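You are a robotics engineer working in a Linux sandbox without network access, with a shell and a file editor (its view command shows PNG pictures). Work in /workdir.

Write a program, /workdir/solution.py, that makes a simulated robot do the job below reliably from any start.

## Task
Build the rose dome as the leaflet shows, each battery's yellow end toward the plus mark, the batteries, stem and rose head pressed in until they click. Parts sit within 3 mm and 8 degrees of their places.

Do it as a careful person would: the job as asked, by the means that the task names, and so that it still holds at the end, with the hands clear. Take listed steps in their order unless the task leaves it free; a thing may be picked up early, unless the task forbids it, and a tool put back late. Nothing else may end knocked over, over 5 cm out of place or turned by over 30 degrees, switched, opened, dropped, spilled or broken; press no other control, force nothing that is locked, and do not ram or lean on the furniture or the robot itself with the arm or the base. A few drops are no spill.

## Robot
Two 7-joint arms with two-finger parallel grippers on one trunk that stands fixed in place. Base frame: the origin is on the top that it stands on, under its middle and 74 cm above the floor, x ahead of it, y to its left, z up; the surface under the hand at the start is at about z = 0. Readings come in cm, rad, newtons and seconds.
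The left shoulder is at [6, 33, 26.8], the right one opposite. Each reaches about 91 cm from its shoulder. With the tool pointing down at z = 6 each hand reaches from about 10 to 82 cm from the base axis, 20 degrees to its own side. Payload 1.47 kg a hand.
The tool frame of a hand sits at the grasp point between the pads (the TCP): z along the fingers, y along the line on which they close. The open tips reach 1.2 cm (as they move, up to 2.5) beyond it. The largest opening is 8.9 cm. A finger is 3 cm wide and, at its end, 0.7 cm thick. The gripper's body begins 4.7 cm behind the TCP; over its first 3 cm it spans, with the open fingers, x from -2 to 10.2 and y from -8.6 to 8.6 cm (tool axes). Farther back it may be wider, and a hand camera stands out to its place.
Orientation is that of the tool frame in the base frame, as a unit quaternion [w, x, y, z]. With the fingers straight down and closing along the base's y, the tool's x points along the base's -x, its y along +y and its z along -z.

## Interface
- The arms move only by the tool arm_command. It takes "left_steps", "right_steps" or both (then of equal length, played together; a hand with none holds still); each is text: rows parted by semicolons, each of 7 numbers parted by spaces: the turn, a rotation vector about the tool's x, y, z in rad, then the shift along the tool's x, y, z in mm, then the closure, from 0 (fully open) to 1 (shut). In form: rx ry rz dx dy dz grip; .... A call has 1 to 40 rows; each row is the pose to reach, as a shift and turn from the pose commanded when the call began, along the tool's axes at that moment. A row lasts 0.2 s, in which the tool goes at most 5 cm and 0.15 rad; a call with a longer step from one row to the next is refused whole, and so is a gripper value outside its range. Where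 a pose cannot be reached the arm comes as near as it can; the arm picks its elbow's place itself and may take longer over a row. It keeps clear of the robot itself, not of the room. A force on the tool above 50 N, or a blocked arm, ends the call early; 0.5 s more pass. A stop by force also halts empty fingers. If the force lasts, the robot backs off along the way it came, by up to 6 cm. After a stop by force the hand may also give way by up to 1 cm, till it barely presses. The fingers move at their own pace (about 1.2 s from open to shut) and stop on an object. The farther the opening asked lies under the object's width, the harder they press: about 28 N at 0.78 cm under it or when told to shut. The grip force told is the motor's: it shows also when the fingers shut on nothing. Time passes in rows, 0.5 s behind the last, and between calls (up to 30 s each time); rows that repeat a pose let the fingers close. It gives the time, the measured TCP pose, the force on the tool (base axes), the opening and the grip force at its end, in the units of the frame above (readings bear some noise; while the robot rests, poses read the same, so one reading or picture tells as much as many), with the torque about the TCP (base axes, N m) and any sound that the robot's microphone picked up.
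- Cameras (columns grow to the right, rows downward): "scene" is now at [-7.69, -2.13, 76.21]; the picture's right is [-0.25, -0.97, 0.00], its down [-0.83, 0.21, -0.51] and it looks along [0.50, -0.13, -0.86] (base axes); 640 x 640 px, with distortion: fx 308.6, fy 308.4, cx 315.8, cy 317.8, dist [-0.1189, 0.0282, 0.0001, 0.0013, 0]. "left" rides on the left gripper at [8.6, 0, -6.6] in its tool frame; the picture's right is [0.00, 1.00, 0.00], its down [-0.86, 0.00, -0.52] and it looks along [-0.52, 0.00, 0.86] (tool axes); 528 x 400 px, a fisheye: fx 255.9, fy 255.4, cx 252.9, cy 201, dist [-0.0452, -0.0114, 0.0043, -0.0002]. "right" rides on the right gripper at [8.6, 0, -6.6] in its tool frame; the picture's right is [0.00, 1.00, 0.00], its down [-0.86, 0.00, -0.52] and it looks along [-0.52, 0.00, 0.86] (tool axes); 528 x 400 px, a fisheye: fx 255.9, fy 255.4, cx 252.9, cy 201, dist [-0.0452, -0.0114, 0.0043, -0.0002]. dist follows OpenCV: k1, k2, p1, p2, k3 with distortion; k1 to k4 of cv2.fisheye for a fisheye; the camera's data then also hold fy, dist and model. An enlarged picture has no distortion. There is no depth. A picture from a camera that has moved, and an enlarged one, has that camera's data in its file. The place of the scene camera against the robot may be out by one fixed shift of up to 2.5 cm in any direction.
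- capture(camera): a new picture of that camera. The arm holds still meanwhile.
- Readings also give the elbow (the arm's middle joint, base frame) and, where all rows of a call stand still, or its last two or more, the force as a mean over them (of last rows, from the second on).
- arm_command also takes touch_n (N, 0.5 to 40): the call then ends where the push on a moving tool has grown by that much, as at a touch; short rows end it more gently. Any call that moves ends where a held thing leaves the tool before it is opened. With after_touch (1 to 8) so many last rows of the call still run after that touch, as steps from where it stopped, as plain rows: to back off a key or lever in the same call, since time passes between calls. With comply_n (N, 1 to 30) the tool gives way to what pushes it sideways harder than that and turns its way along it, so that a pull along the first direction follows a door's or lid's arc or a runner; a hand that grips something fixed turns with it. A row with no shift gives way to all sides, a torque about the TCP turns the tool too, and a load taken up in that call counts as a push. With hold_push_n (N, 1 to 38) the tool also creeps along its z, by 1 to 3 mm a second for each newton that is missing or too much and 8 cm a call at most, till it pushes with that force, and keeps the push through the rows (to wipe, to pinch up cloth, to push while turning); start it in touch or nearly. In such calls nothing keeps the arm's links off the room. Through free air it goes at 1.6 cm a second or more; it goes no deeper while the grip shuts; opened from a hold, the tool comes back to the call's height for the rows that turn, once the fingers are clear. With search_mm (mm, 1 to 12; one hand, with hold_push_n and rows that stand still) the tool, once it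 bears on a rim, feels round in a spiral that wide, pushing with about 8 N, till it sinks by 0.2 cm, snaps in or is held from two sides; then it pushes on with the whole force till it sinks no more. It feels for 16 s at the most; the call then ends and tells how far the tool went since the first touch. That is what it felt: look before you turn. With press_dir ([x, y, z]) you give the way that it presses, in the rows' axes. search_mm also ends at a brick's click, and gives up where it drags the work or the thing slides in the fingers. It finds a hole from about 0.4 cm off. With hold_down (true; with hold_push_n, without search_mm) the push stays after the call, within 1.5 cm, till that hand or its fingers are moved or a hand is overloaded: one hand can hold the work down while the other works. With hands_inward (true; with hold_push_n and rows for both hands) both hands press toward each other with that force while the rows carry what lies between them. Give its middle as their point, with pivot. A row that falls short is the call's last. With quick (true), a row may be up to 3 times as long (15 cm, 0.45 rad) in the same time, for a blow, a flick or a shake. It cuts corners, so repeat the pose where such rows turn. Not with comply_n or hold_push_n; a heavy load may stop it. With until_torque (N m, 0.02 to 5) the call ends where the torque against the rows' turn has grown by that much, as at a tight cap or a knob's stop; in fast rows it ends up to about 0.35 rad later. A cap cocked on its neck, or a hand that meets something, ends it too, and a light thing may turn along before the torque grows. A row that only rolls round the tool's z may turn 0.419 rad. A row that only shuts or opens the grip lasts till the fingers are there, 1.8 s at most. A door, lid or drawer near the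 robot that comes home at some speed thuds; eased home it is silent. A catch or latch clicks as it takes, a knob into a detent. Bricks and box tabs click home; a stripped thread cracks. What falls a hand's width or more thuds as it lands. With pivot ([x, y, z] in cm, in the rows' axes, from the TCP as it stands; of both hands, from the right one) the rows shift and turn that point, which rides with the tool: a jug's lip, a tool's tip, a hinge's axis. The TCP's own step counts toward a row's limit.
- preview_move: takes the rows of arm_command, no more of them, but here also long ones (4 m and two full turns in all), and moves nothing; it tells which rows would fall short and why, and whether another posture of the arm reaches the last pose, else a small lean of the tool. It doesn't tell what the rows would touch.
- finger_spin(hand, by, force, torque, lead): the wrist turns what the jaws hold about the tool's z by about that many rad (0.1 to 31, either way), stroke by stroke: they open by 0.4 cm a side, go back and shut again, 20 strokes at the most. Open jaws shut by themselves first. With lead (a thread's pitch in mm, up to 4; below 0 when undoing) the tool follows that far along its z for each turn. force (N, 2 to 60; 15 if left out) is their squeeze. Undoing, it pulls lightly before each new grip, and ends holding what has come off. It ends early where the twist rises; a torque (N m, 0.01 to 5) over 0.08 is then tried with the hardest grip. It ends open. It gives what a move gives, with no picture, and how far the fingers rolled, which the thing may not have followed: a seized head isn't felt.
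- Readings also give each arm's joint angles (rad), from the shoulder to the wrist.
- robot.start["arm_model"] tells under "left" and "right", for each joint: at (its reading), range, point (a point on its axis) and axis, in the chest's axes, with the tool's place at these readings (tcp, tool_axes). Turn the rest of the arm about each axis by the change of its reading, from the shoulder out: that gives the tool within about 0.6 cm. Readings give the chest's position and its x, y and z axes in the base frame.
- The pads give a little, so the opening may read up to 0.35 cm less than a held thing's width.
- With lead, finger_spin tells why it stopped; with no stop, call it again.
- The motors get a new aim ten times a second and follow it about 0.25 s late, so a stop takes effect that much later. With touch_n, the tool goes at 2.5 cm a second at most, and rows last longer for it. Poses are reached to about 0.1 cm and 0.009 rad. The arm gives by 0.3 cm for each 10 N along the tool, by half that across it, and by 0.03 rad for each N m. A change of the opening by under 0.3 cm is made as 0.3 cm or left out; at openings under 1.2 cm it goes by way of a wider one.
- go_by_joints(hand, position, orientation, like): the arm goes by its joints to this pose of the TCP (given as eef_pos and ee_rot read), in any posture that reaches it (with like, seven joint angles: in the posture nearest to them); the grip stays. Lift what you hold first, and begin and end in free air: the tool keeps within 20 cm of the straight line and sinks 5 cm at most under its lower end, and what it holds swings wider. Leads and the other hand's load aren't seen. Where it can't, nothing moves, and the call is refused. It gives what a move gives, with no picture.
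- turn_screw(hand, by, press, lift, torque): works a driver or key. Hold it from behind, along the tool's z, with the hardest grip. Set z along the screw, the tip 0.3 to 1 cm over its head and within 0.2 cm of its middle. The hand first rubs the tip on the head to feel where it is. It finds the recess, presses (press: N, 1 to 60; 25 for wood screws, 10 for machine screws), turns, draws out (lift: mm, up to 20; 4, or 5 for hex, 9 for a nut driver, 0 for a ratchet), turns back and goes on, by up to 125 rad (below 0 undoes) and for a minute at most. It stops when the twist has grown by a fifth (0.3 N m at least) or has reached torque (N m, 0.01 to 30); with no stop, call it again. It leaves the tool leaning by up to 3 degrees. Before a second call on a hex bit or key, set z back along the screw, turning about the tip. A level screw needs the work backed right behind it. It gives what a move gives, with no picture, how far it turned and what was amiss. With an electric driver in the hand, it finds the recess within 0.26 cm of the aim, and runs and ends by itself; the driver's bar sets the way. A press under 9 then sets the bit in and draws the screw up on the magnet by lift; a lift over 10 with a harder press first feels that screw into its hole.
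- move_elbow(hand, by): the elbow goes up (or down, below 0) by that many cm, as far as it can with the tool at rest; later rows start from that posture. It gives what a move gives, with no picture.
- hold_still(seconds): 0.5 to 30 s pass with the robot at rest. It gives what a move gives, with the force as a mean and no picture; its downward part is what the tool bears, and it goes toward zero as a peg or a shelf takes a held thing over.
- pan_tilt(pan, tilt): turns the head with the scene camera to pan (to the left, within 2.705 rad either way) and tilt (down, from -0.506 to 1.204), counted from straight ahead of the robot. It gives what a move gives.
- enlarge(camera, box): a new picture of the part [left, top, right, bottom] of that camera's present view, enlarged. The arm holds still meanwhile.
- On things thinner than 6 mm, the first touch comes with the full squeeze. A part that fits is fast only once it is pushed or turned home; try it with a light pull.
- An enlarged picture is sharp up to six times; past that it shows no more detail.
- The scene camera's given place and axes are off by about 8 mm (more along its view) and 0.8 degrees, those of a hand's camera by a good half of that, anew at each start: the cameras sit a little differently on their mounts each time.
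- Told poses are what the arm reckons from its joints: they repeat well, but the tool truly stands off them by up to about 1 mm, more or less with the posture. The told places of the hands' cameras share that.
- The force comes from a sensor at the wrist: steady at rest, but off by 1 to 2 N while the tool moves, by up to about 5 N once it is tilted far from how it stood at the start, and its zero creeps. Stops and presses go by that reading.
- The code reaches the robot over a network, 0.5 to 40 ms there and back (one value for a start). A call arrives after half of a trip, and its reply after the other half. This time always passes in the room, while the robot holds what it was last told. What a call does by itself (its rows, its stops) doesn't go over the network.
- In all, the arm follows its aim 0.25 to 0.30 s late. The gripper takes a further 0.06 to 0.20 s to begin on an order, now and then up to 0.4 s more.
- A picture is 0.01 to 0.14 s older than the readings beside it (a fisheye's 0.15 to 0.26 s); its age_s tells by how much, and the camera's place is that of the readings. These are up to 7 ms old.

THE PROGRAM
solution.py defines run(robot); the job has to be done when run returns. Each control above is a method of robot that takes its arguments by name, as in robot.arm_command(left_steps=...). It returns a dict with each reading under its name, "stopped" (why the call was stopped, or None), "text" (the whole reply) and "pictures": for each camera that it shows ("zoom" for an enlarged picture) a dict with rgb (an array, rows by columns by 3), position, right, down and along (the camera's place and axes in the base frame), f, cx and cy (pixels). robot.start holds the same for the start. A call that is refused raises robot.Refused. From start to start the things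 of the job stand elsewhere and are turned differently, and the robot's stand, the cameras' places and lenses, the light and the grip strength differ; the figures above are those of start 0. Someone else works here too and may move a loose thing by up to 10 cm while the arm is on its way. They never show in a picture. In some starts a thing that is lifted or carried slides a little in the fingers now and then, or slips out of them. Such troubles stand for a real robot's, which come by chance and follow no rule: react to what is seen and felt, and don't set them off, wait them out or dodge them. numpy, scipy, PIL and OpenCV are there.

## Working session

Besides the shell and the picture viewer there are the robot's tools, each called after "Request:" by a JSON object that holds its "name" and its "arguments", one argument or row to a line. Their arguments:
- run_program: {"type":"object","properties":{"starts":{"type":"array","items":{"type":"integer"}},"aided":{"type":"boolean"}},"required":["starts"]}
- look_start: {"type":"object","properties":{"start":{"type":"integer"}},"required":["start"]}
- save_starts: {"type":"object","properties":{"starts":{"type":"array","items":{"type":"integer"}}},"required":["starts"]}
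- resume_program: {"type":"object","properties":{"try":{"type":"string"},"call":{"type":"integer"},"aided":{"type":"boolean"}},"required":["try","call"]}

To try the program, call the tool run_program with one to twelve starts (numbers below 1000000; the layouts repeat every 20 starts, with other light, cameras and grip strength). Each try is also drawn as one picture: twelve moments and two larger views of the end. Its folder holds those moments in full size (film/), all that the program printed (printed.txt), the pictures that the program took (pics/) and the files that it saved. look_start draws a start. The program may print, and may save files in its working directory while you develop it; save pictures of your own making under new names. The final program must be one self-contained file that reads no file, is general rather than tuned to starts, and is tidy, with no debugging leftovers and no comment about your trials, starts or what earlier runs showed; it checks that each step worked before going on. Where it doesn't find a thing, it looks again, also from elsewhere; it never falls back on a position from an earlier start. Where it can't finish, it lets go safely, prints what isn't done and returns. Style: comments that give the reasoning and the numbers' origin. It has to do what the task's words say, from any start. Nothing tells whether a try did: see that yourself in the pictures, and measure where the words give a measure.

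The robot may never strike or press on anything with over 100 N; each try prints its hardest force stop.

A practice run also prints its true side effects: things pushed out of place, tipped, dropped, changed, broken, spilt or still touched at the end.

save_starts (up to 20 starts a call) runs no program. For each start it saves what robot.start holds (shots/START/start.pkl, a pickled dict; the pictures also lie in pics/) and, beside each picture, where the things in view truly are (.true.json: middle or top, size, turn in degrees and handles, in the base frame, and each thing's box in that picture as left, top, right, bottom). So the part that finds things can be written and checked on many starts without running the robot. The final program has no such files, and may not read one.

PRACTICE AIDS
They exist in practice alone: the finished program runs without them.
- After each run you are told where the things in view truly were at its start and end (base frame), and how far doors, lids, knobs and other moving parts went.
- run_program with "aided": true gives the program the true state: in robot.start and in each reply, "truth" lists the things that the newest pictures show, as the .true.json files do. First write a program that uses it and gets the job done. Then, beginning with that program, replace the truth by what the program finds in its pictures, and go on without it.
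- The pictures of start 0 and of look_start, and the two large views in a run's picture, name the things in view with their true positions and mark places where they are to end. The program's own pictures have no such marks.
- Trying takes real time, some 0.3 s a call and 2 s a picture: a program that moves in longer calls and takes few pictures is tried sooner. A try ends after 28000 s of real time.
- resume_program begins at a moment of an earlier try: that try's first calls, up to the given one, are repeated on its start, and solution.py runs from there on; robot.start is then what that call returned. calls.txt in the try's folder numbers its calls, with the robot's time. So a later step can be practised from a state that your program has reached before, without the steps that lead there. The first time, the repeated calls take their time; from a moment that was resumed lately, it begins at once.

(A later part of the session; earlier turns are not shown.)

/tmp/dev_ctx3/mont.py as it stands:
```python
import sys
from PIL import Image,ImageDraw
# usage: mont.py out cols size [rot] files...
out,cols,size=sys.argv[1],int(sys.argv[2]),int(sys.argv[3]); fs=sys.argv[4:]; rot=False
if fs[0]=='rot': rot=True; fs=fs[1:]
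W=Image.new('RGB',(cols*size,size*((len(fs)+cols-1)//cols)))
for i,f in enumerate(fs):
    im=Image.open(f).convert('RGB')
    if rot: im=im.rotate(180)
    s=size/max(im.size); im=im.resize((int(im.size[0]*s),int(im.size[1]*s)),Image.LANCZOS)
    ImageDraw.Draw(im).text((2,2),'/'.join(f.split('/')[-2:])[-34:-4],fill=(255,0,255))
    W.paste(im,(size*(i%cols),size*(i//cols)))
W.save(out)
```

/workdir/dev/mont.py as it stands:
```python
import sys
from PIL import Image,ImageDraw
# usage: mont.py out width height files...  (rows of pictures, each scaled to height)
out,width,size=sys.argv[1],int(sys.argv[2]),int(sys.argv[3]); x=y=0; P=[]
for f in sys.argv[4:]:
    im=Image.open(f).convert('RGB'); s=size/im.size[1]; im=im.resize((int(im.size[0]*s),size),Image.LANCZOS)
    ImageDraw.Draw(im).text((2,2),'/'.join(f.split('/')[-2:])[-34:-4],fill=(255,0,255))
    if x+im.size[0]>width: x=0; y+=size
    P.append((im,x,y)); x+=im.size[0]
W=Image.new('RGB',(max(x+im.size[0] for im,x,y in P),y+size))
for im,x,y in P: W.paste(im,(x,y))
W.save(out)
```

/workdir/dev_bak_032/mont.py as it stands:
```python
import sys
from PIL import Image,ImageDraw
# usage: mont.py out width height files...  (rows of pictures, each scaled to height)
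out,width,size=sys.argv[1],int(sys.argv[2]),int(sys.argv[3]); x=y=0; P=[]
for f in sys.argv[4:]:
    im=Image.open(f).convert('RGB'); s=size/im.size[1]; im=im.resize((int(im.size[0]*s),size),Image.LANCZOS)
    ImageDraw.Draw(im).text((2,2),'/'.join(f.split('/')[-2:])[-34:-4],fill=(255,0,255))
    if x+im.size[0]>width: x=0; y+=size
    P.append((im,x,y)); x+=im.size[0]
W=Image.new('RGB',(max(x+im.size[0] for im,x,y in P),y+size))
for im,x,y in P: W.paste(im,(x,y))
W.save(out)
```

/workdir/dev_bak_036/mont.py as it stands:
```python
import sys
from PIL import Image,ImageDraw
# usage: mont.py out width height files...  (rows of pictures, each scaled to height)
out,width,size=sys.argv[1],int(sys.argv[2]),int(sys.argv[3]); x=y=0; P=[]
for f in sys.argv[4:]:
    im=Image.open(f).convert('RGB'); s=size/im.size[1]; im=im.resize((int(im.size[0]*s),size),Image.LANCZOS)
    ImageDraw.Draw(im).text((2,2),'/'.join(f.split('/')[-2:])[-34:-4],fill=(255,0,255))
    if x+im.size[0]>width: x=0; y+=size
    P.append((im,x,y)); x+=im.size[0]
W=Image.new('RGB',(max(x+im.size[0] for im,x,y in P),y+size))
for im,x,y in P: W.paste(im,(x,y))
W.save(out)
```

Request:
{"name": "run_program", "arguments": {
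  "starts": [1003,1007,1008,1013,1016,83,85,87,88,93],
  "aided": true
}}

```text
start 1003: the program ran to its end; ended at 468 s after 349 calls; force stops 0; side effects: rd stem on the floor; picture: runs/038_start1003/film.png
truly, at the start (base frame, cm): marble dome base middle [42.8, 1.6, 3.2], turned 41.0 degrees; moss cover middle [11.3, -12.4, 2.0], turned 71.0 degrees; light ring middle [64.5, 31.7, 0.6], turned 3.0 degrees; large leaf pair middle [9.4, 13.4, 0.9], turned 48.0 degrees; small leaf trio middle [33.8, 56.5, 0.9], turned 41.0 degrees; sepal star middle [45.1, 18.6, 0.6], turned -162.0 degrees; clear dome middle [45.4, -23.5, 10.4], turned 5.0 degrees; satin bow middle [30.3, -19.8, 1.4], turned 59.0 degrees; battery middle [22.0, -8.4, 0.7], turned 127.0 degrees; battery middle [28.2, -7.0, 0.7], turned 64.0 degrees; rose stem middle [47.8, 44.0, 5.1], turned -90.0 degrees; silk rose head middle [31.9, 17.7, 2.2], turned 167.0 degrees; battery rest middle [26.5, 21.2, 0.6], turned -95.0 degrees; peg board middle [43.8, 35.5, 1.4], turned -90.0 degrees; leaflet middle [68.2, -4.4, 13.3], turned -90.0 degrees
truly, at the end (base frame, cm): marble dome base middle [42.8, 1.6, 3.2], turned 41.0 degrees; moss cover middle [29.5, -51.8, 2.0], turned -4.0 degrees; light ring middle [64.5, 31.7, 0.6], turned 3.0 degrees; large leaf pair middle [9.3, -43.0, 0.9], turned 82.0 degrees; small leaf trio middle [13.9, 36.8, 0.9], turned 17.0 degrees; sepal star middle [42.3, 13.2, 0.6], turned -164.0 degrees; clear dome middle [45.4, -23.5, 10.4], turned 5.0 degrees; satin bow middle [37.0, -33.7, 1.4], turned -26.0 degrees; battery middle [22.0, -8.4, 0.7], turned 127.0 degrees; battery middle [28.2, -7.0, 0.7], turned 64.0 degrees; silk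 rose head middle [46.8, -42.4, 2.1], turned 123.0 degrees
Not built in: battery, battery, moss cover, light ring, stem, leaf pair, leaf trio, sepal star, rose head, dome, bow.

start 1007: the program ran to its end; ended at 620 s after 472 calls; force stops 0; side effects: none; picture: runs/038_start1007/film.png
truly, at the start (base frame, cm): marble dome base middle [35.3, -5.9, 3.2], turned -105.0 degrees; moss cover middle [24.0, -24.3, 2.0], turned 170.0 degrees; light ring middle [49.3, -14.1, 0.6], turned -114.0 degrees; large leaf pair middle [37.8, 35.4, 1.9], turned 38.0 degrees; small leaf trio middle [19.1, 0.2, 1.7], turned 66.0 degrees; sepal star middle [32.6, 11.4, 0.6], turned 79.0 degrees; clear dome middle [46.1, -28.0, 10.4], turned -1.0 degrees; satin bow middle [29.9, -40.0, 1.4], turned -153.0 degrees; battery middle [35.4, -21.6, 0.7], turned -40.0 degrees; battery middle [61.9, 25.4, 0.7], turned 120.0 degrees; rose stem middle [47.8, 34.0, 5.1], turned -90.0 degrees; silk rose head middle [23.4, 20.9, 2.0], turned -109.0 degrees; peg board middle [43.8, 25.5, 1.4], turned -90.0 degrees; leaflet middle [66.3, -3.3, 13.3], turned -87.0 degrees; battery rest middle [16.1, -0.3, 0.6], turned -87.0 degrees
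truly, at the end (base frame, cm): marble dome base middle [35.3, -5.9, 3.2], turned -105.0 degrees; moss cover middle [19.7, -26.4, 2.0], turned -174.0 degrees; light ring middle [43.6, -47.5, 0.6], turned 43.0 degrees; sepal star middle [29.2, 37.0, 0.6], turned 149.0 degrees; clear dome middle [46.1, -28.0, 10.4], turned -1.0 degrees; satin bow middle [24.2, -56.6, 1.4], turned 119.0 degrees; battery middle [35.4, -21.6, 0.7], turned -40.0 degrees; battery middle [61.9, 25.4, 0.7], turned 120.0 degrees; rose stem middle [40.9, 44.1, 0.5], turned -59.0 degrees; silk rose head middle [23.4, 13.8, 2.0], turned -35.0 degrees
Not built in: battery, battery, moss cover, light ring, stem, leaf pair, leaf trio, sepal star, rose head, dome, bow.

start 1008: the program ran to its end; ended at 501 s after 377 calls; force stops 0; side effects: none; picture: runs/038_start1008/film.png
truly, at the start (base frame, cm): marble dome base middle [37.1, 5.5, 3.2], turned 0.0 degrees; moss cover middle [15.7, -17.6, 2.0], turned 173.0 degrees; light ring middle [31.1, 31.8, 0.6], turned -12.0 degrees; large leaf pair middle [28.6, 39.5, 0.9], turned -180.0 degrees; small leaf trio middle [50.3, 33.0, 1.9], turned 12.0 degrees; sepal star middle [28.1, 19.5, 0.6], turned -150.0 degrees; clear dome middle [46.9, -32.9, 10.4], turned 84.0 degrees; satin bow middle [30.9, -27.7, 1.4], turned -34.0 degrees; battery middle [22.7, -2.4, 0.7], turned 111.0 degrees; battery middle [26.7, 25.3, 0.7], turned -167.0 degrees; rose stem middle [50.0, 43.4, 5.1], turned -95.0 degrees; silk rose head middle [8.7, 12.0, 2.0], turned 88.0 degrees; leaflet middle [58.4, 0.0, 13.3], turned -90.0 degrees; peg board middle [45.2, 35.3, 1.4], turned -95.0 degrees; battery rest middle [16.8, 9.5, 0.6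], turned -60.0 degrees
truly, at the end (base frame, cm): marble dome base middle [37.1, 5.5, 3.2], turned 0.0 degrees; moss cover middle [15.7, -17.6, 2.0], turned 173.0 degrees; light ring middle [39.8, -18.6, 2.1], turned -86.0 degrees; large leaf pair middle [27.0, 55.0, 1.0], turned 169.0 degrees; small leaf trio middle [43.9, -53.0, 0.9], turned -114.0 degrees; sepal star middle [29.0, -36.8, 0.5], turned 17.0 degrees; clear dome middle [46.9, -32.9, 10.4], turned 84.0 degrees; satin bow middle [18.4, -45.7, 1.4], turned -104.0 degrees; battery middle [22.7, -2.4, 0.7], turned 111.0 degrees; battery middle [26.7, 25.3, 0.7], turned -167.0 degrees; rose stem middle [16.5, 25.8, 0.5], turned -87.0 degrees; silk rose head middle [8.7, 12.0, 2.0], turned 88.0 degrees
Not built in: battery, battery, moss cover, light ring, stem, leaf pair, leaf trio, sepal star, rose head, dome, bow.

start 1013: the program ran to its end; ended at 615 s after 476 calls; force stops 0; side effects: none; picture: runs/038_start1013/film.png
truly, at the start (base frame, cm): marble dome base middle [36.9, -10.9, 3.2], turned 173.0 degrees; moss cover middle [11.8, -13.3, 2.0], turned 29.0 degrees; light ring middle [55.3, 23.8, 0.6], turned 51.0 degrees; large leaf pair middle [24.6, 38.0, 0.9], turned 131.0 degrees; small leaf trio middle [30.1, 26.6, 1.9], turned -60.0 degrees; sepal star middle [63.7, 31.2, 0.6], turned 20.0 degrees; clear dome middle [56.5, -32.5, 10.4], turned 104.0 degrees; satin bow middle [37.5, -38.4, 1.4], turned 18.0 degrees; battery middle [23.2, -9.9, 0.7], turned -36.0 degrees; battery middle [26.3, 6.6, 0.7], turned -41.0 degrees; rose stem middle [43.6, 41.2, 5.1], turned -101.0 degrees; silk rose head middle [50.3, 13.3, 2.0], turned 109.0 degrees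; battery rest middle [28.3, 14.5, 0.6], turned -90.0 degrees; peg board middle [38.0, 33.7, 1.4], turned -101.0 degrees; leaflet middle [66.6, -2.3, 13.3], turned -92.0 degrees
truly, at the end (base frame, cm): marble dome base middle [33.1, -2.9, 3.2], turned 173.0 degrees; moss cover middle [22.8, -20.7, 2.0], turned -89.0 degrees; light ring middle [27.8, -44.4, 0.6], turned -2.0 degrees; clear dome middle [56.5, -32.5, 10.4], turned 104.0 degrees; satin bow middle [36.1, -30.6, 1.4], turned 112.0 degrees; battery middle [23.2, -9.9, 0.7], turned -36.0 degrees; battery middle [26.3, 6.6, 0.7], turned -41.0 degrees; rose stem middle [43.6, 41.2, 5.1], turned -101.0 degrees; silk rose head middle [51.3, -42.4, 2.1], turned -68.0 degrees
Not built in: battery, battery, moss cover, light ring, stem, leaf pair, leaf trio, sepal star, rose head, dome, bow.

start 1016: the program ran to its end; ended at 462 s after 347 calls; force stops 0; side effects: none; picture: runs/038_start1016/film.png
truly, at the start (base frame, cm): marble dome base middle [27.9, -2.3, 3.2], turned 149.0 degrees; moss cover middle [4.9, -16.2, 2.0], turned 17.0 degrees; light ring middle [39.0, -18.3, 0.6], turned 58.0 degrees; large leaf pair middle [55.6, 27.0, 0.9], turned -147.0 degrees; small leaf trio middle [40.4, 20.3, 1.9], turned 153.0 degrees; sepal star middle [44.1, -6.5, 0.6], turned 32.0 degrees; clear dome middle [42.7, -35.9, 10.4], turned -149.0 degrees; satin bow middle [26.6, -36.6, 1.4], turned 23.0 degrees; battery middle [44.9, 9.4, 0.7], turned 155.0 degrees; battery middle [13.6, 11.0, 0.7], turned -57.0 degrees; rose stem middle [41.9, 40.0, 5.1], turned -88.0 degrees; silk rose head middle [34.5, 27.5, 3.3], turned -93.0 degrees; leaflet middle [60.7, -2.0,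 13.3], turned -90.0 degrees; battery rest middle [23.3, 14.5, 0.6], turned -90.0 degrees; peg board middle [38.1, 31.4, 1.4], turned -88.0 degrees
truly, at the end (base frame, cm): marble dome base middle [34.0, -4.4, 3.2], turned 149.0 degrees; moss cover middle [4.9, -16.2, 2.0], turned 17.0 degrees; light ring middle [22.9, -50.3, 0.6], turned 48.0 degrees; large leaf pair middle [16.2, 44.5, 0.9], turned -30.0 degrees; small leaf trio middle [19.9, -40.4, 0.9], turned -174.0 degrees; sepal star middle [35.2, -14.2, 0.5], turned -77.0 degrees; clear dome middle [42.7, -35.9, 10.4], turned -149.0 degrees; satin bow middle [26.7, -36.7, 1.4], turned 24.0 degrees; battery middle [44.9, 9.4, 0.7], turned 155.0 degrees; battery middle [13.6, 11.0, 0.7], turned -57.0 degrees; rose stem middle [47.7, 41.5, 0.5], turned 4.0 degrees; silk rose head middle [34.5, 27.5, 3.3], turned -93.0 degrees
Not built in: battery, battery, moss cover, light ring, stem, leaf pair, leaf trio, sepal star, rose head, dome, bow.

start 83: the program ran to its end; ended at 1828 s after 1236 calls; force stops 0; side effects: none; picture: runs/038_start83/film.png
truly, at the start (base frame, cm): marble dome base middle [42.8, 1.6, 3.2], turned 41.0 degrees; moss cover middle [11.3, -12.4, 2.0], turned 71.0 degrees; light ring middle [64.5, 31.7, 0.6], turned 3.0 degrees; large leaf pair middle [9.4, 13.4, 0.9], turned 48.0 degrees; small leaf trio middle [33.8, 56.5, 0.9], turned 41.0 degrees; sepal star middle [45.1, 18.6, 0.6], turned -162.0 degrees; clear dome middle [45.4, -23.5, 10.4], turned 5.0 degrees; satin bow middle [30.3, -19.8, 1.4], turned 59.0 degrees; battery middle [22.0, -8.4, 0.7], turned 127.0 degrees; battery middle [28.2, -7.0, 0.7], turned 64.0 degrees; rose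 stem middle [47.8, 44.0, 5.1], turned -90.0 degrees; silk rose head middle [31.9, 17.7, 2.2], turned 167.0 degrees; battery rest middle [26.5, 21.2, 0.6], turned -95.0 degrees; peg board middle [43.8, 35.5, 1.4], turned -90.0 degrees; leaflet middle [68.2, -4.4, 13.3], turned -90.0 degrees
truly, at the end (base frame, cm): marble dome base middle [42.7, 1.6, 3.2], turned 41.0 degrees; moss cover middle [42.7, 1.6, 4.4], turned 90.0 degrees; light ring middle [42.7, 1.7, 5.8], turned -49.0 degrees; large leaf pair middle [42.8, 1.6, 7.8], turned -140.0 degrees; small leaf trio middle [42.8, 1.0, 9.5], turned -80.0 degrees; sepal star middle [42.6, 1.6, 11.0], turned -175.0 degrees; clear dome middle [42.6, 1.7, 12.0], turned 23.0 degrees; satin bow middle [42.6, 1.7, 21.0], turned 38.0 degrees; battery middle [44.6, -0.6, 3.5], turned 41.0 degrees; battery middle [40.8, 3.9, 3.5], turned 41.0 degrees; rose stem middle [42.7, 1.6, 8.7], turned -117.0 degrees; silk rose head middle [42.7, 1.8, 14.7], turned 25.0 degrees
bow: the bow has slipped out of the fingers
bow: the bow is nowhere to be seen
bow: the bow is nowhere to be seen
bow: the bow is nowhere to be seen
bow: the bow is nowhere to be seen
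Stopped: the bow would not go in.
Not built in: bow.

start 85: the program ran to its end; ended at 498 s after 420 calls; force stops 0; side effects: rd big is still touched; picture: runs/038_start85/film.png
truly, at the start (base frame, cm): marble dome base middle [38.6, -12.0, 3.2], turned -7.0 degrees; moss cover middle [20.1, -19.7, 2.0], turned -148.0 degrees; light ring middle [22.4, -0.5, 0.6], turned -76.0 degrees; large leaf pair middle [30.7, 30.4, 0.9], turned 85.0 degrees; small leaf trio middle [44.0, 38.1, 1.9], turned -176.0 degrees; sepal star middle [8.4, 14.2, 0.6], turned 98.0 degrees; clear dome middle [44.5, -35.6, 10.4], turned 102.0 degrees; satin bow middle [28.9, -34.9, 1.4], turned -120.0 degrees; battery middle [40.7, 4.4, 0.7], turned 104.0 degrees; battery middle [11.7, -0.9, 0.7], turned 143.0 degrees; rose stem middle [48.3, 42.4, 5.1], turned -87.0 degrees; silk rose head middle [21.6, 15.7, 3.2], turned -121.0 degrees; leaflet middle [60.7, -2.0, 13.3], turned -90.0 degrees; battery rest middle [22.1, 15.6, 0.6], turned -86.0 degrees; peg board middle [44.7, 33.7, 1.4], turned -87.0 degrees
truly, at the end (base frame, cm): marble dome base middle [38.6, -12.1, 3.2], turned -8.0 degrees; moss cover middle [38.6, -12.1, 4.4], turned -156.0 degrees; light ring middle [38.5, -12.1, 5.8], turned -53.0 degrees; large leaf pair middle [-4.1, -74.0, 35.9], turned -162.0 degrees; small leaf trio middle [44.0, 38.1, 1.9], turned -176.0 degrees; sepal star middle [8.4, 14.2, 0.6], turned 98.0 degrees; clear dome middle [44.5, -35.6, 10.4], turned 102.0 degrees; satin bow middle [28.9, -34.9, 1.4], turned -120.0 degrees; battery middle [39.0, -9.2, 3.6], turned -7.0 degrees; battery middle [38.2, -15.0, 3.4], turned -8.0 degrees; rose stem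 middle [38.6, -12.1, 8.7], turned -97.0 degrees; silk rose head middle [21.6, 15.7, 3.2], turned -121.0 degrees
leaf pair: it does not go home
leaf pair: there is no room to put the leaf pair down
leaf pair: there is no room to put the leaf pair down
leaf pair: there is no room to put the leaf pair down
leaf pair: there is no room to put the leaf pair down
Stopped: the leaf pair would not go in.
While standing back: there is no room to put the leaf pair down.
While standing back: there is no room to put the leaf pair down.
Not built in: leaf pair, leaf trio, sepal star, rose head, dome, bow.

start 87: the program ran to its end; ended at 1221 s after 954 calls; force stops 0; side effects: none; picture: runs/038_start87/film.png
truly, at the start (base frame, cm): marble dome base middle [35.3, -5.9, 3.2], turned -105.0 degrees; moss cover middle [24.0, -24.3, 2.0], turned 170.0 degrees; light ring middle [49.3, -14.1, 0.6], turned -114.0 degrees; large leaf pair middle [37.8, 35.4, 1.9], turned 38.0 degrees; small leaf trio middle [19.1, 0.2, 1.7], turned 66.0 degrees; sepal star middle [32.6, 11.4, 0.6], turned 79.0 degrees; clear dome middle [46.1, -28.0, 10.4], turned -1.0 degrees; satin bow middle [29.9, -40.0, 1.4], turned -153.0 degrees; battery middle [35.4, -21.6, 0.7], turned -40.0 degrees; battery middle [61.9, 25.4, 0.7], turned 120.0 degrees; rose stem middle [47.8, 34.0, 5.1], turned -90.0 degrees; silk rose head middle [23.4, 20.9, 2.0], turned -109.0 degrees; peg board middle [43.8, 25.5, 1.4], turned -90.0 degrees; leaflet middle [66.3, -3.3, 13.3], turned -87.0 degrees; battery rest middle [16.1, -0.3, 0.6], turned -87.0 degrees
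truly, at the end (base frame, cm): marble dome base middle [35.3, -5.9, 3.2], turned -105.0 degrees; moss cover middle [35.3, -5.9, 4.4], turned 158.0 degrees; light ring middle [35.2, -5.9, 5.8], turned -150.0 degrees; large leaf pair middle [35.2, -5.8, 7.8], turned 74.0 degrees; small leaf trio middle [35.9, -5.7, 9.5], turned 16.0 degrees; sepal star middle [35.5, -5.8, 11.0], turned 38.0 degrees; clear dome middle [35.3, -6.0, 12.0], turned 28.0 degrees; satin bow middle [35.3, -6.0, 21.0], turned -107.0 degrees; battery middle [38.1, -6.7, 3.5], turned -105.0 degrees; battery middle [32.5, -5.2, 3.4], turned -104.0 degrees; rose stem middle [35.3, -5.9, 8.7], turned -102.0 degrees; silk rose head middle [35.2, -5.9, 14.7], turned 107.0 degrees
leaf pair: it does not go home
leaf pair: it does not go home
bow: the bow has slipped out of the fingers
bow: the bow is gone from where it was
bow: the bow is gone from where it was
bow: the bow is gone from where it was
bow: the bow is gone from where it was
Stopped: the bow would not go in.
Not built in: bow.

start 88: the program ran to its end; ended at 829 s after 621 calls; force stops 0; side effects: none; picture: runs/038_start88/film.png
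truly, at the start (base frame, cm): marble dome base middle [37.1, 5.6, 3.2], turned 0.0 degrees; moss cover middle [15.7, -17.6, 2.0], turned 173.0 degrees; light ring middle [31.1, 31.8, 0.6], turned -12.0 degrees; large leaf pair middle [28.6, 39.5, 0.9], turned -180.0 degrees; small leaf trio middle [50.3, 33.0, 1.9], turned 12.0 degrees; sepal star middle [28.0, 19.5, 0.6], turned -150.0 degrees; clear dome middle [47.0, -32.9, 10.4], turned 84.0 degrees; satin bow middle [30.9, -27.7, 1.4], turned -34.0 degrees; battery middle [22.7, -2.4, 0.7], turned 111.0 degrees; battery middle [26.7, 25.3, 0.7], turned -167.0 degrees; rose stem middle [50.0, 43.4, 5.1], turned -95.0 degrees; silk rose head middle [8.7, 12.0, 2.0], turned 88.0 degrees; peg board middle [45.2, 35.4, 1.4], turned -95.0 degrees; leaflet middle [58.4, 0.0, 13.3], turned -90.0 degrees; battery rest middle [16.8, 9.5, 0.6], turned -60.0 degrees
truly, at the end (base frame, cm): marble dome base middle [37.0, 5.5, 3.2], turned 0.0 degrees; moss cover middle [37.1, 5.5, 4.4], turned 128.0 degrees; light ring middle [37.0, 5.6, 5.8], turned 0.0 degrees; large leaf pair middle [37.1, 5.5, 7.8], turned -180.0 degrees; small leaf trio middle [37.7, 5.5, 9.5], turned 0.0 degrees; sepal star middle [36.9, 5.5, 11.0], turned -145.0 degrees; clear dome middle [37.1, 5.5, 12.0], turned 152.0 degrees; satin bow middle [37.1, 5.5, 21.0], turned -1.0 degrees; battery middle [37.0, 2.6, 3.5], turned 0.0 degrees; battery middle [37.0, 8.4, 3.5], turned 0.0 degrees; rose stem middle [37.0, 5.5, 8.7], turned -138.0 degrees; silk rose head middle [37.1, 5.7, 14.7], turned 10.0 degrees
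The rose dome is built.

start 93: the program ran to its end; ended at 1274 s after 992 calls; force stops 0; side effects: none; picture: runs/038_start93/film.png
truly, at the start (base frame, cm): marble dome base middle [36.9, -10.9, 3.2], turned 173.0 degrees; moss cover middle [11.8, -13.3, 2.0], turned 29.0 degrees; light ring middle [55.3, 23.8, 0.6], turned 51.0 degrees; large leaf pair middle [24.6, 38.0, 0.9], turned 131.0 degrees; small leaf trio middle [30.1, 26.6, 1.9], turned -60.0 degrees; sepal star middle [63.7, 31.2, 0.6], turned 20.0 degrees; clear dome middle [56.5, -32.5, 10.4], turned 104.0 degrees; satin bow middle [37.5, -38.4, 1.4], turned 18.0 degrees; battery middle [23.2, -9.9, 0.7], turned -36.0 degrees; battery middle [26.3, 6.6, 0.7], turned -41.0 degrees; rose stem middle [43.6, 41.2, 5.1], turned -101.0 degrees; silk rose head middle [50.3, 13.3, 2.0], turned 109.0 degrees; battery rest middle [28.3, 14.5, 0.6], turned -90.0 degrees; leaflet middle [66.6, -2.3, 13.3], turned -92.0 degrees; peg board middle [38.0, 33.7, 1.4], turned -101.0 degrees
truly, at the end (base frame, cm): marble dome base middle [37.0, -10.8, 3.2], turned 175.0 degrees; moss cover middle [37.0, -10.8, 4.4], turned 94.0 degrees; light ring middle [36.9, -10.8, 5.8], turned -5.0 degrees; large leaf pair middle [37.0, -10.7, 7.8], turned -11.0 degrees; small leaf trio middle [36.4, -10.8, 9.5], turned 174.0 degrees; sepal star middle [37.1, -10.9, 11.0], turned -43.0 degrees; clear dome middle [37.1, -10.7, 12.0], turned 120.0 degrees; satin bow middle [37.0, -10.7, 21.0], turned -11.0 degrees; battery middle [37.3, -7.9, 3.5], turned 175.0 degrees; battery middle [36.8, -13.7, 3.5], turned 175.0 degrees; rose stem middle [37.0, -10.8, 8.7], turned -175.0 degrees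; silk rose head middle [36.9, -10.7, 14.7], turned 92.0 degrees
leaf pair: the fingers closed to 0.0 cm, and not on it
leaf trio: the leaf trio is gone from where it was
leaf trio: it does not go home
leaf trio: it does not go home
bow: the bow has slipped out of the fingers
bow: the bow has slipped out of the fingers
bow: the bow has slipped out of the fingers
bow: the bow has slipped out of the fingers
The rose dome is built.
```

```bash
cd /workdir; python3 dev/sum.py runs/038_start{83,85,87,88,93} | grep -v -E "^(battery|cover|ring|stem): [^<S!]*$" | cut -c1-420
```

```text
## 038_start83
 tips right 1.0 free [-0.062, -0.052, 0.025] [ 0.15  0.24 -0.07] tips left 1.0 free [0.041, -0.047, 0.062] [-0.29  0.3   0.35]
pair: g.65 c2.27 b.60z-.01 h[.1 -.11 .01].65 v-.05 i[.03 .01 -.01]t0.3 .62 R
trio: g.69 c4.92 b.57z-. h[-.14 .17 .02].71 v-.05 i[-.04 -.04 -.01]t1.1 .70 L
star: g.57 c3.45 b.57z-. h[.06 -.05 .].53 v-.12 i[-.04 -.03 -.11]t1.4 .56 L
head: g.89 g.00 c5.47 b.57z-.01 h[.08 -.05 -.11].00 v.15 p3.6 *snap p7.3 i[.4 .02 .21]t0.0 .00 L
dome: g.73 c2.15 b.42z.01 h[.14 .05 .01].73 v-.09 b.94z. i[.05 .11 .]t0.0 .88 v.08 b.96z. i[-.06 .05 .]t0.0 .89 R
bow: g.71 c2.8 b.58z-.04 h[-.12 .01 .06].46 <SLIP bow [42.64 1.77 21.24] 2.85 2.9 stopped in row 4 (left hand): the held thing left the tool; the commanded> <TROUBLE bow the bow has slipped out of the fingers>
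bow: <FIND bow> <TROUBLE bow the bow is nowhere to be seen>
bow: <FIND bow> <TROUBLE bow the bow is nowhere to be seen>
bow: <FIND bow> !refused <TROUBLE bow the bow is nowhere to be seen>
bow: <FIND bow> <TROUBLE bow the bow is nowhere to be seen> <GAVE UP the bow would not go in> <END 1827.7>
## 038_start85
 tips right 1.0 free [-0.004, -0.052, 0.05] [ 0.24 -0.07  0.55] tips left 1.0 free [-0.017, 0.047, -0.046] [0.14 0.12 0.15]
pair: g.63 c2.16 b.55z-.02 h[-.31 -.11 .21].59 v5.44 v5.44 v5.44 v5.44 b.59z-. h[.34 -.29 -.07].60 v2.01 v1.87 v1.79 b.55z-. h[.02 -.03 .].61 v2.04 v1.91 v1.83 <TROUBLE leaf pair it does not go home>
pair: <TROUBLE leaf pair there is no room to put the leaf pair down>
pair: <TROUBLE leaf pair there is no room to put the leaf pair down>
pair: <TROUBLE leaf pair there is no room to put the leaf pair down>
pair: <TROUBLE leaf pair there is no room to put the leaf pair down> <GAVE UP the leaf pair would not go in> <END 498.4>
## 038_start87
 tips right 1.0 free [-0.005, -0.033, 0.037] [-0.36 -0.01  0.49] tips left 1.0 free [-0.016, 0.007, -0.013] [ 0.36 -0.25 -0.14]
pair: g.68 c1.77 b.58z-.02 h[-.09 -.09 -.11].70 v5.57 v5.56 S[-. -.26 1.33] v1.3 v1.23 v1.2 b.76z-.02 h[-. . -.01].64 v5.35 v3.28 v1.82 v1.35 b.75z-.02 h[-.01 -.02 -.01].63 v5.6 v5.6 S[.02 -.24 1.28] v1.24 v1.19 v1.15 <TROUBLE leaf pair it does not go home>
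pair: v.28 g.69 c1.79 b.48z-. h[-.5 .08 -.18].56 v5.42 v5.42 v5.43 v5.43 b.60z-.01 h[.15 .11 .].58 v2.37 v1.98 v1.9 b.64z. h[.04 -.01 .].68 v2.44 v1.99 v1.89 <TROUBLE leaf pair it does not go home>
pair: v.28 g.69 c2.12 b.55z-.01 h[-.07 -.03 .].64 v-.04 i[.01 .09 -.07]t0.5 .64 R
trio: g.69 c4.76 b.54z. h[.34 -.08 -.].60 v-.11 i[.05 .04 -.04]t0.3 .66 R
star: g.58 c3.45 b.59z. h[.01 .03 .01].58 v-.13 i[-. .01 -.11]t0.1 .54 R
head: g.59 g.98 c4.99 b.46z-. h[.1 .14 -.09].00 *snap v.01 i[.48 .47 .7]t0.0 .00 R
dome: g.80 c2.16 b.40z.01 h[.08 -.01 -.].75 v-.03 b.87z-. i[.01 . -.]t0.0 .74 v-.03 b.87z-. i[.03 -.02 -.]t0.0 .78 R
bow: g.70 c2.81 b.57z-.02 h[-.15 .1 -.01].51 <SLIP bow [35.4 -5.98 21.9 ] 2.71 0.6 None> <TROUBLE bow the bow has slipped out of the fingers>
bow: <FIND bow> <TROUBLE bow the bow is gone from where it was>
bow: <FIND bow> <TROUBLE bow the bow is gone from where it was>
bow: <FIND bow> <TROUBLE bow the bow is gone from where it was>
bow: <FIND bow> <TROUBLE bow the bow is gone from where it was> <GAVE UP the bow would not go in> <END 1220.9>
## 038_start88
 tips right 1.0 free [0.016, 0.003, -0.028] [ 0.38 -0.43 -0.95] tips left 1.0 free [0.028, -0.003, 0.032] [ 0.24 -0.39  0.17]
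stem: g.93 c0.61 b.46z-.04 h[-.22 -.09 -.].97 v1.45 v1.4 S[-.16 -.01 .11] v.11 p15.7 *snap p19.3 i[.09 .01 -.03]t0.0 .90 L
pair: g.54 c2.12 b.61z-.01 h[-.1 .04 .08].62 v-.02 i[.01 .03 -.01]t0.0 .64 L
trio: g.67 c4.84 b.60z. h[-.15 -.1 .01].64 v-.06 i[-.01 .02 -.05]t0.4 .61 L
star: g.59 c3.45 b.54z-.01 h[-.03 .09 .01].53 v-.12 i[-.02 .03 -.08]t0.2 .57 R
head: g.94 c4.99 b.68z. h[.04 .01 -.09].79 v.03 p5.8 *snap p8.3 i[.36 -.11 .2]t0.0 .00 R
dome: g.73 c2.2 b.46z-. h[.18 .09 -.].73 v-.09 b.00z-. i[.06 -. .]t0.0 .87 R
bow: g.80 c2.81 b.59z-.04 h[-.01 -.03 .01].48 v-.03 i[.05 . -.02]t1.3 .43 b.92z-. i[.07 -.02 .]t0.0 .77 <END 829.0>
## 038_start93
 tips right 1.0 free [0.0, 0.003, -0.004] [-0.05 -0.06  0.93] tips left 1.0 free [0.019, -0.035, 0.03] [-0.11 -0.49  0.37]
pair: g.58 c0.0 <TROUBLE leaf pair the fingers closed to 0.0 cm, and not on it>
pair: <MOVED leaf pair [24.46 37.99 -0.16] [17.46 44.99 0. ]> g.70 c1.36 b.38z-. h[-.2 -.14 .].55 v5.33 v2.39 v-.14 i[-.05 -.02 -.11]t5.5 .69 L
trio: g.70 c4.8 b.49z-. h[.13 -.05 .01].59 v3.89 v3.89 S[.29 -.36 -.01] v-.01 i[.05 .56 .2]t1.7 .10 <TROUBLE leaf trio the leaf trio is gone from where it was>
trio: <FIND leaf trio> g.35 c4.75 b.56z-. h[-.43 .09 .08].39 v3.59 v3.59 v3.58 v3.58 b.52z-. h[-.05 -.02 -.].39 v3.61 v3.61 v3.61 v3.61 b.59z-.01 h[.02 -.01 .].39 v3.61 v3.61 v3.63 v3.63 <TROUBLE leaf trio it does not go home>
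trio: v.04 g.34 c4.8 b.65z-. h[-.12 -.2 -.05].37 v2.58 v2.51 v2.45 b.61z-.01 h[.12 .32 -.03].35 v4.5 b.54z-.01 h[.01 -.05 .].29 v4.5 <TROUBLE leaf trio it does not go home>
trio: v1.11 g.31 c3.96 b.56z-. h[-.02 -.36 -.02].37 v-.02 i[-.09 -.01 -.06]t1.7 .44 L
star: g.62 c3.43 b.56z-.01 h[.13 .04 .].59 v-.04 i[-.12 . -.12]t0.7 .61 L
head: g.89 g.00 c4.99 b.56z-.02 h[.22 .12 -.09].00 v.23 p4.9 *snap p1.4 i[.31 .37 .28]t0.0 .00 R
dome: g.82 c2.2 b.32z.01 h[. -.04 -.01].78 v-.08 b.78z. i[-.05 -.08 -.]t0.0 .74 v.03 b.73z-. i[.01 .14 .]t0.0 .71 R
bow: g.75 c2.79 <SLIP bow [ 37.36 -38.43 7.05] 2.73 0.0 stopped in row 7 (right hand): the held thing left the tool; the comman> <TROUBLE bow the bow has slipped out of the fingers>
bow: <FIND bow> g.70 c2.75 <SLIP bow [ 37.68 -38.59 3.6 ] 2.73 0.0 stopped in row 4 (right hand): the held thing left the tool; the comman> <TROUBLE bow the bow has slipped out of the fingers>
bow: <FIND bow> g.64 c2.79 <SLIP bow [ 37.34 -38.65 6.5 ] 2.93 1.5 stopped in row 7 (right hand): the held thing left the tool; the comman> <TROUBLE bow the bow has slipped out of the fingers>
bow: <FIND bow> g.74 !STOP c2.88 <SLIP bow [ 38.58 -38.68 5.08] 2.68 0.1 stopped in row 6 (right hand): the held thing left the tool; the comman> <TROUBLE bow the bow has slipped out of the fingers>
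bow: <FIND bow> g.75 c2.79 b.58z. h[-.03 -.03 .01].49 v1.55 i[-.03 .01 -.08]t3.5 .47 b.94z. i[-.03 .06 -.]t0.0 .69 v.01 b.95z-. i[.09 .05 -.]t0.0 .64 <END 1274.3>
```

```bash
cd /workdir; for s in 83 87 88 93; do echo "## $s"; sed -n '/===== bow/,$p' runs/038_start$s/log.txt | grep -E "^(plan|gauge|closed|held|lowered|SLIP|STOP|  miss)" | cut -c1-200 | head -18; done; grep -h "miss" runs/038_start88/log.txt | grep -v missing | tr '\n' ' ' | sed 's/  */ /g; s/ 0\. *\]/]/g; s/-0\. *\]/]/g'
```

```text
## 83
plan bow 19 [(1.9, 'l', -0.0, 0.65), (1.9, 'l', -0.0, 0.65), (2.3, 'r', 0.22, 0.69)]
plan bow 18 [(1.3, 'l', -0.0, 0.65), (1.4, 'l', -0.0, 0.65), (2.4, 'l', 0.22, 0.69)]
gauge [ 30.29 -19.71  -0.03] moved [ 0.14 -0.1  -0.03] yaw 59.8 tilt 0.0 score 0.71
closed 2.8 3.1 off [-0.01  0.02  0.01] F [-0.5  0.3  0.3]
held [-0.12  0.01  0.06] [10.5   2.76 -0.29] score 0.46 gap 2.75
  miss [-0.02 -0.02 -0.  ]
  miss2 [ 0.  0. -0.]
SLIP bow [42.64  1.77 21.24] 2.85 2.9 stopped in row 4 (left hand): the held thing left the tool; the commanded pose is now the measured one
## 87
plan bow 8 [(2.8, 'r', 0.22, 0.69), (3.2, 'r', -0.0, 0.65), (3.3, 'r', -0.0, 0.65)]
plan bow 8 [(3.0, 'r', 0.22, 0.69), (3.5, 'r', -0.0, 0.65), (3.6, 'r', -0.0, 0.65)]
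gauge [ 29.86 -40.06  -0.14] moved [-0.09 -0.19 -0.14] yaw 27.0 tilt 0.0 score 0.70
closed 2.81 2.4 off [ 0.   -0.06  0.05] F [-1.   0.   0.8]
held [-0.15  0.1  -0.01] [ 0.13  0.14 -0.68] score 0.51 gap 2.76
  miss [-0.04  0.01 -0.  ]
  miss [-0.04  0.01 -0.  ]
  miss [ 0.06 -0.05 -0.  ]
SLIP bow [35.4  -5.98 21.9 ] 2.71 0.6 None
plan bow 16 [(1.8, 'r', -0.0, 0.65), (2.1, 'l', -0.0, 0.65), (3.0, 'l', -0.0, 0.65)]
plan bow 3 [(2.5, 'l', -0.0, 0.65), (3.7, 'l', 0.22, 0.69), (4.6, 'r', -0.0, 0.65)]
plan bow 18 [(1.7, 'r', -0.0, 0.65), (2.0, 'l', -0.0, 0.65), (2.4, 'r', -0.0, 0.65)]
plan bow 3 [(2.8, 'l', -0.0, 0.65), (3.5, 'l', 0.22, 0.69), (4.9, 'r', -0.0, 0.65)]
## 88
plan bow 22 [(2.0, 'l', -0.0, 0.65), (2.8, 'l', -0.22, 0.69), (3.1, 'l', -0.0, 0.65)]
plan bow 22 [(1.4, 'l', -0.0, 0.65), (2.3, 'l', -0.22, 0.69), (2.6, 'l', -0.0, 0.65)]
gauge [ 30.89 -27.55  -0.09] moved [-0.03  0.04 -0.09] yaw 146.9 tilt 0.0 score 0.80
closed 2.81 2.5 off [-0.04  0.04  0.03] F [ 0.1 -0.2  0. ]
held [-0.01 -0.03  0.01] [-0.19  0.38 -0.57] score 0.48 gap 2.75
  miss [-0.  0. -0.]
  miss2 [-0.02  0.04 -0.  ]
lowered [-0.01 -0.02 -0.03] F [-0.5  0.7  0.6] M [0.01, 0.01, 0.01] 2.93 3
## 93
plan bow 12 [(1.8, 'r', -0.0, 0.65), (2.3, 'r', 0.22, 0.69), (2.5, 'r', -0.0, 0.65)]
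plan bow 8 [(1.8, 'r', -0.0, 0.65), (2.3, 'r', 0.22, 0.69), (2.9, 'r', -0.0, 0.65)]
gauge [ 37.4  -38.46  -0.07] moved [-0.11  0.03 -0.07] yaw 18.6 tilt 0.0 score 0.75
closed 2.79 1.7 off [ 0.04 -0.03 -0.01] F [ 0.5 -0.2  0.2]
SLIP bow [ 37.36 -38.43   7.05] 2.73 0.0 stopped in row 7 (right hand): the held thing left the tool; the commanded pose is now the measured one
plan bow 8 [(2.3, 'r', 0.22, 0.69), (2.9, 'r', -0.0, 0.65), (4.1, 'r', 0.42, 0.7)]
plan bow 8 [(2.3, 'r', 0.22, 0.69), (2.9, 'r', -0.0, 0.65), (4.2, 'r', 0.42, 0.7)]
gauge [ 37.34 -38.48  -0.02] moved [-0.06 -0.12 -0.02] yaw 16.7 tilt 0.0 score 0.70
closed 2.75 5.4 off [-0.02  0.02  0.  ] F [0.5 0.  0.7]
SLIP bow [ 37.68 -38.59   3.6 ] 2.73 0.0 stopped in row 4 (right hand): the held thing left the tool; the commanded pose is now the measured one
plan bow 8 [(2.9, 'r', -0.0, 0.65), (4.1, 'r', 0.42, 0.7), (4.3, 'r', -0.22, 0.69)]
plan bow 8 [(2.9, 'r', -0.0, 0.65), (4.2, 'r', 0.42, 0.7), (4.2, 'r', -0.22, 0.69)]
gauge [ 37.29 -38.63   0.  ] moved [-0.17  0.06  0.  ] yaw 15.9 tilt 0.0 score 0.64
closed 2.79 2.8 off [-0.01 -0.01 -0.02] F [ 0.3 -0.1  0.1]
SLIP bow [ 37.34 -38.65   6.5 ] 2.93 1.5 stopped in row 7 (right hand): the held thing left the tool; the commanded pose is now the measured one
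plan bow 8 [(4.1, 'r', 0.42, 0.7), (4.4, 'r', -0.22, 0.69), (4.4, 'r', 0.22, 0.69)]
plan bow 8 [(4.2, 'r', 0.42, 0.7), (4.3, 'r', -0.22, 0.69), (4.4, 'r', 0.22, 0.69)]
gauge [ 37.18 -38.37  -0.07] moved [ 0.02  0.01 -0.07] yaw 14.3 tilt 0.0 score 0.74
 miss [-0.03 0. ] miss2 [ 0.01 0.03 ] miss [-0.06 0.02 ] miss [ 0.03 0.03 ] miss [ 0.02 0.02 ] miss2 [-0.05 -0.06 ] miss [-0.02 0.01 ] miss2 [ 0.09 -0.05 ] miss [ 0. -0.01 ] miss2 [-0.02 -0.02 ] miss [-0.03 0.07 ] miss [-0.03 -0.04 ] miss [ 0.07 0.06 ] miss2 [ 0.12 -0.01 ] miss [ 0.02 -0.04 ] miss [ 0.02 -0.05 ] miss [-0. 0.09 ] miss2 [-0.03 -0.01 ] miss [ 0.03 -0.02 ] miss [ 0.03 -0.02 ] miss [ 0.01 -0.02 ] miss2 [-0.01 0.05 ] miss [-0.02 -0.01 ] miss2 [-0.05 -0.01 ] miss [-0.01 0.07 ] miss [ 0.03 -0.05 ] miss [ 0.03 -0.06 ] miss2 [-0.05 0.04 ] miss [-0.05 0.05 ] miss [ 0.1 0.04 ] miss [-0.03 -0.05 ] miss2 [-0.02 -0.01 ] miss [-0. 0. ] miss2 [-0.02 0.04 ] 
```

```bash
cd /workdir; ls runs/038_start93 | grep -E "^s.*bow" | tr '\n' ' '; python3 dev/mont.py /tmp/m.png 1600 400 $(ls runs/038_start93/s*take_bow.jpg | head -2) $(ls runs/038_start93/s*held_bow.jpg) $(ls runs/038_start83/s*held_bow.jpg) $(ls runs/038_start87/s*held_bow.jpg) $(ls runs/038_start88/s*held_bow.jpg)
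```

```text
s094_glance_bow.jpg s095_take_bow.jpg s097_glance_bow.jpg s098_take_bow.jpg s100_glance_bow.jpg s101_take_bow.jpg s103_glance_bow.jpg s104_take_bow.jpg s106_glance_bow.jpg s107_take_bow.jpg s109_held_bow.jpg s110_inspect_bow.jpg 
```

View /tmp/m.png

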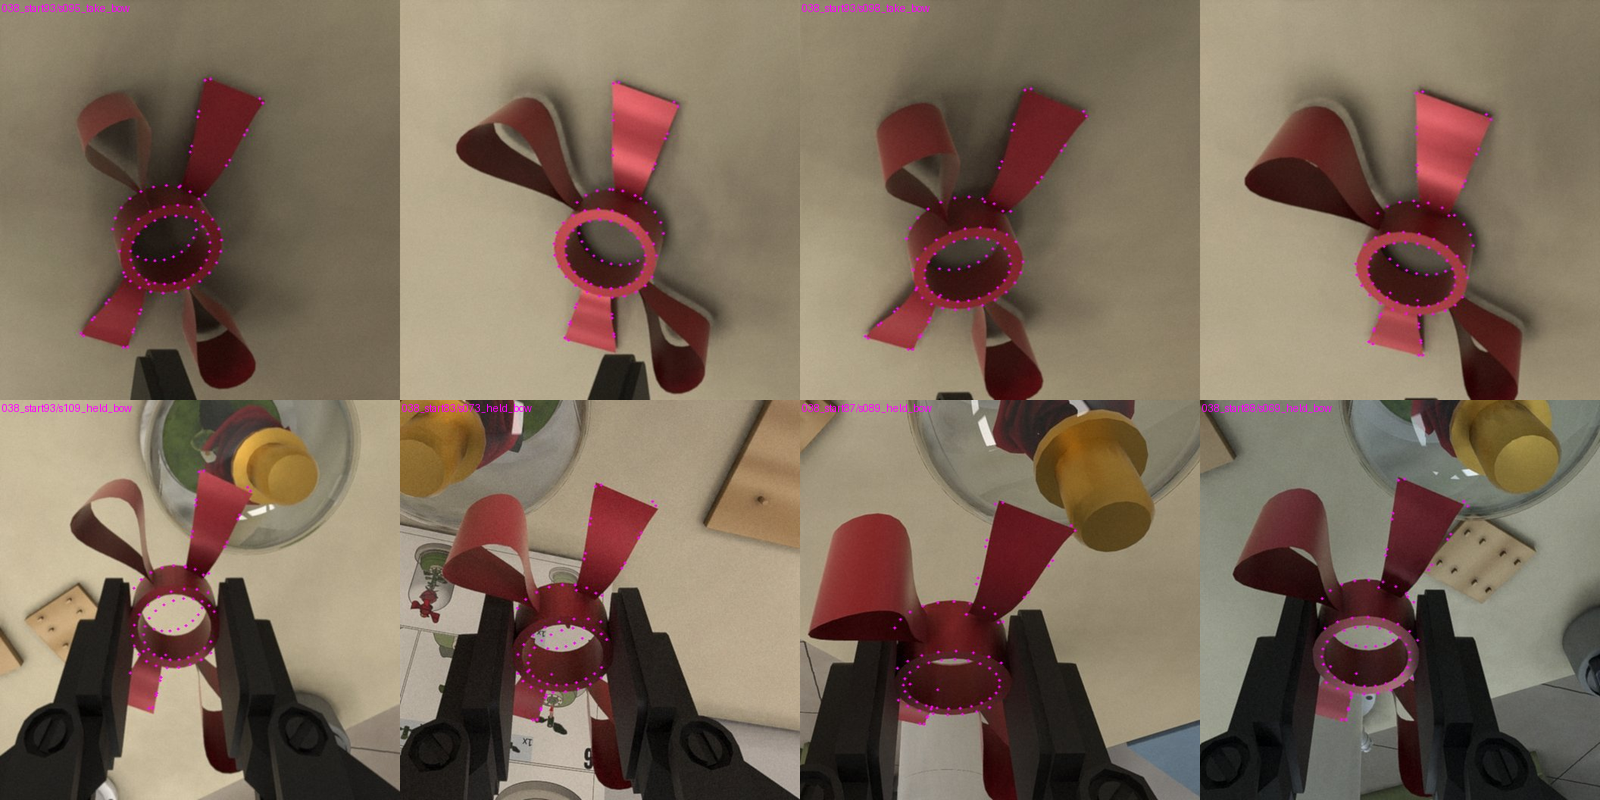

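```bash
cd /workdir; sed -n '/===== leaf pair/,$p' runs/038_start85/log.txt | cut -c1-200 | grep -v "  miss" | head -40; python3 dev/mont.py /tmp/m.png 1600 400 $(ls runs/038_start85/s*held_pair.jpg) $(ls runs/038_start87/s*held_pair.jpg) $(ls runs/038_start93/s*held_pair.jpg)  $(ls runs/038_start88/s*held_pair.jpg)
```

```text
===== leaf pair 377.8
plan leaf pair 22 [(2.0, 'r', -0.0, 0.75), (2.9, 'r', -0.22, 0.78), (3.1, 'r', -0.0, 0.75)]
  [035_glance_pair cpu 38]
glance leaf pair right [30.76 30.39  0.  ] missing []
plan leaf pair 22 [(1.6, 'r', -0.0, 0.75), (2.5, 'r', -0.22, 0.78), (2.7, 'r', -0.0, 0.75)]
  [036_take_pair cpu 39]
gauge [30.73 30.28 -0.09] moved [-0.03 -0.11 -0.09] yaw 85.7 tilt 0.0 score 0.63
closed 2.16 28.2 off [ 0.02 -0.04 -0.01] F [-0.7 -0.4  0.3]
  [037_base cpu 40]
base [ 38.66 -11.97  -0.02] moved [-0.03 -0.   -0.02] yaw -7.1 score 0.55 top [ 0.   -0.01  0.  ] 0.84
backdrop [-2.5  0.   0. ]
  [038_held_pair cpu 41]
held [-0.31 -0.11  0.21] [ 5.35 -3.07  3.99] score 0.59 gap 2.0
lowered [0.02 0.06 5.44] F [-0.3 -0.1  0.7] M [0.03, -0.11, -0.01] 2.0 3
lowered [0.01 0.04 5.44] F [ 0.1 -0.1  0.9] M [0.04, -0.04, -0.02] 2.0 3
lowered [0.02 0.02 5.44] F [ 0.1 -0.2  0.5] M [0.06, -0.04, -0.01] 2.0 6
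lowered [0.04 0.06 5.44] F [ 0.1 -0.2  0.7] M [0.04, -0.05, -0.01] 2.0 9
  [039_base cpu 42]
base [ 38.64 -11.97  -0.  ] moved [-0.03  0.    0.01] yaw -7.1 score 0.59 top [ 0.   -0.01 -0.  ] 0.84
backdrop [-4.62 -1.91  0.  ]
  [040_held_pair cpu 44]
held [ 0.34 -0.29 -0.07] [13.82  5.14  1.  ] score 0.60 gap 1.92
lowered [-0.03 -0.03  2.01] F [-0.9 -0.4 -0.8] M [0.13, -0.06, 0.01] 1.92 3
lowered [-0.04 -0.01  1.87] F [-1.5 -0.5 -2. ] M [0.12, -0.14, 0.03] 1.92 6
lowered [-0.03  0.03  1.79] F [-2.  -1.  -0.9] M [0.13, -0.04, 0.0] 1.92 9
  [041_base cpu 44]
base [ 38.61 -12.01  -0.  ] moved [-0.04 -0.03  0.  ] yaw -7.1 score 0.55 top [ 0.01 -0.02 -0.01] 0.86
backdrop [-4.62 -1.91  0.  ]
  [042_held_pair cpu 46]
held [ 0.02 -0.03  0.  ] [-0.21 -0.04  0.05] score 0.61 gap 1.92
lowered [-0.04  0.01  2.04] F [-0.5 -0.7 -0.7] M [0.08, -0.13, 0.02] 1.92 3
lowered [-0.02  0.02  1.91] F [-0.6 -1.  -1.5] M [0.13, -0.08, 0.0] 1.92 6
lowered [-0.04  0.04  1.83] F [ 0.2 -0.3 -2.9] M [0.2, -0.08, -0.01] 1.92 9
TROUBLE leaf pair it does not go home
===== leaf pair 489.0
TROUBLE leaf pair there is no room to put the leaf pair down
===== leaf pair 489.7
TROUBLE leaf pair there is no room to put the leaf pair down
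===== leaf pair 490.5
TROUBLE leaf pair there is no room to put the leaf pair down
```

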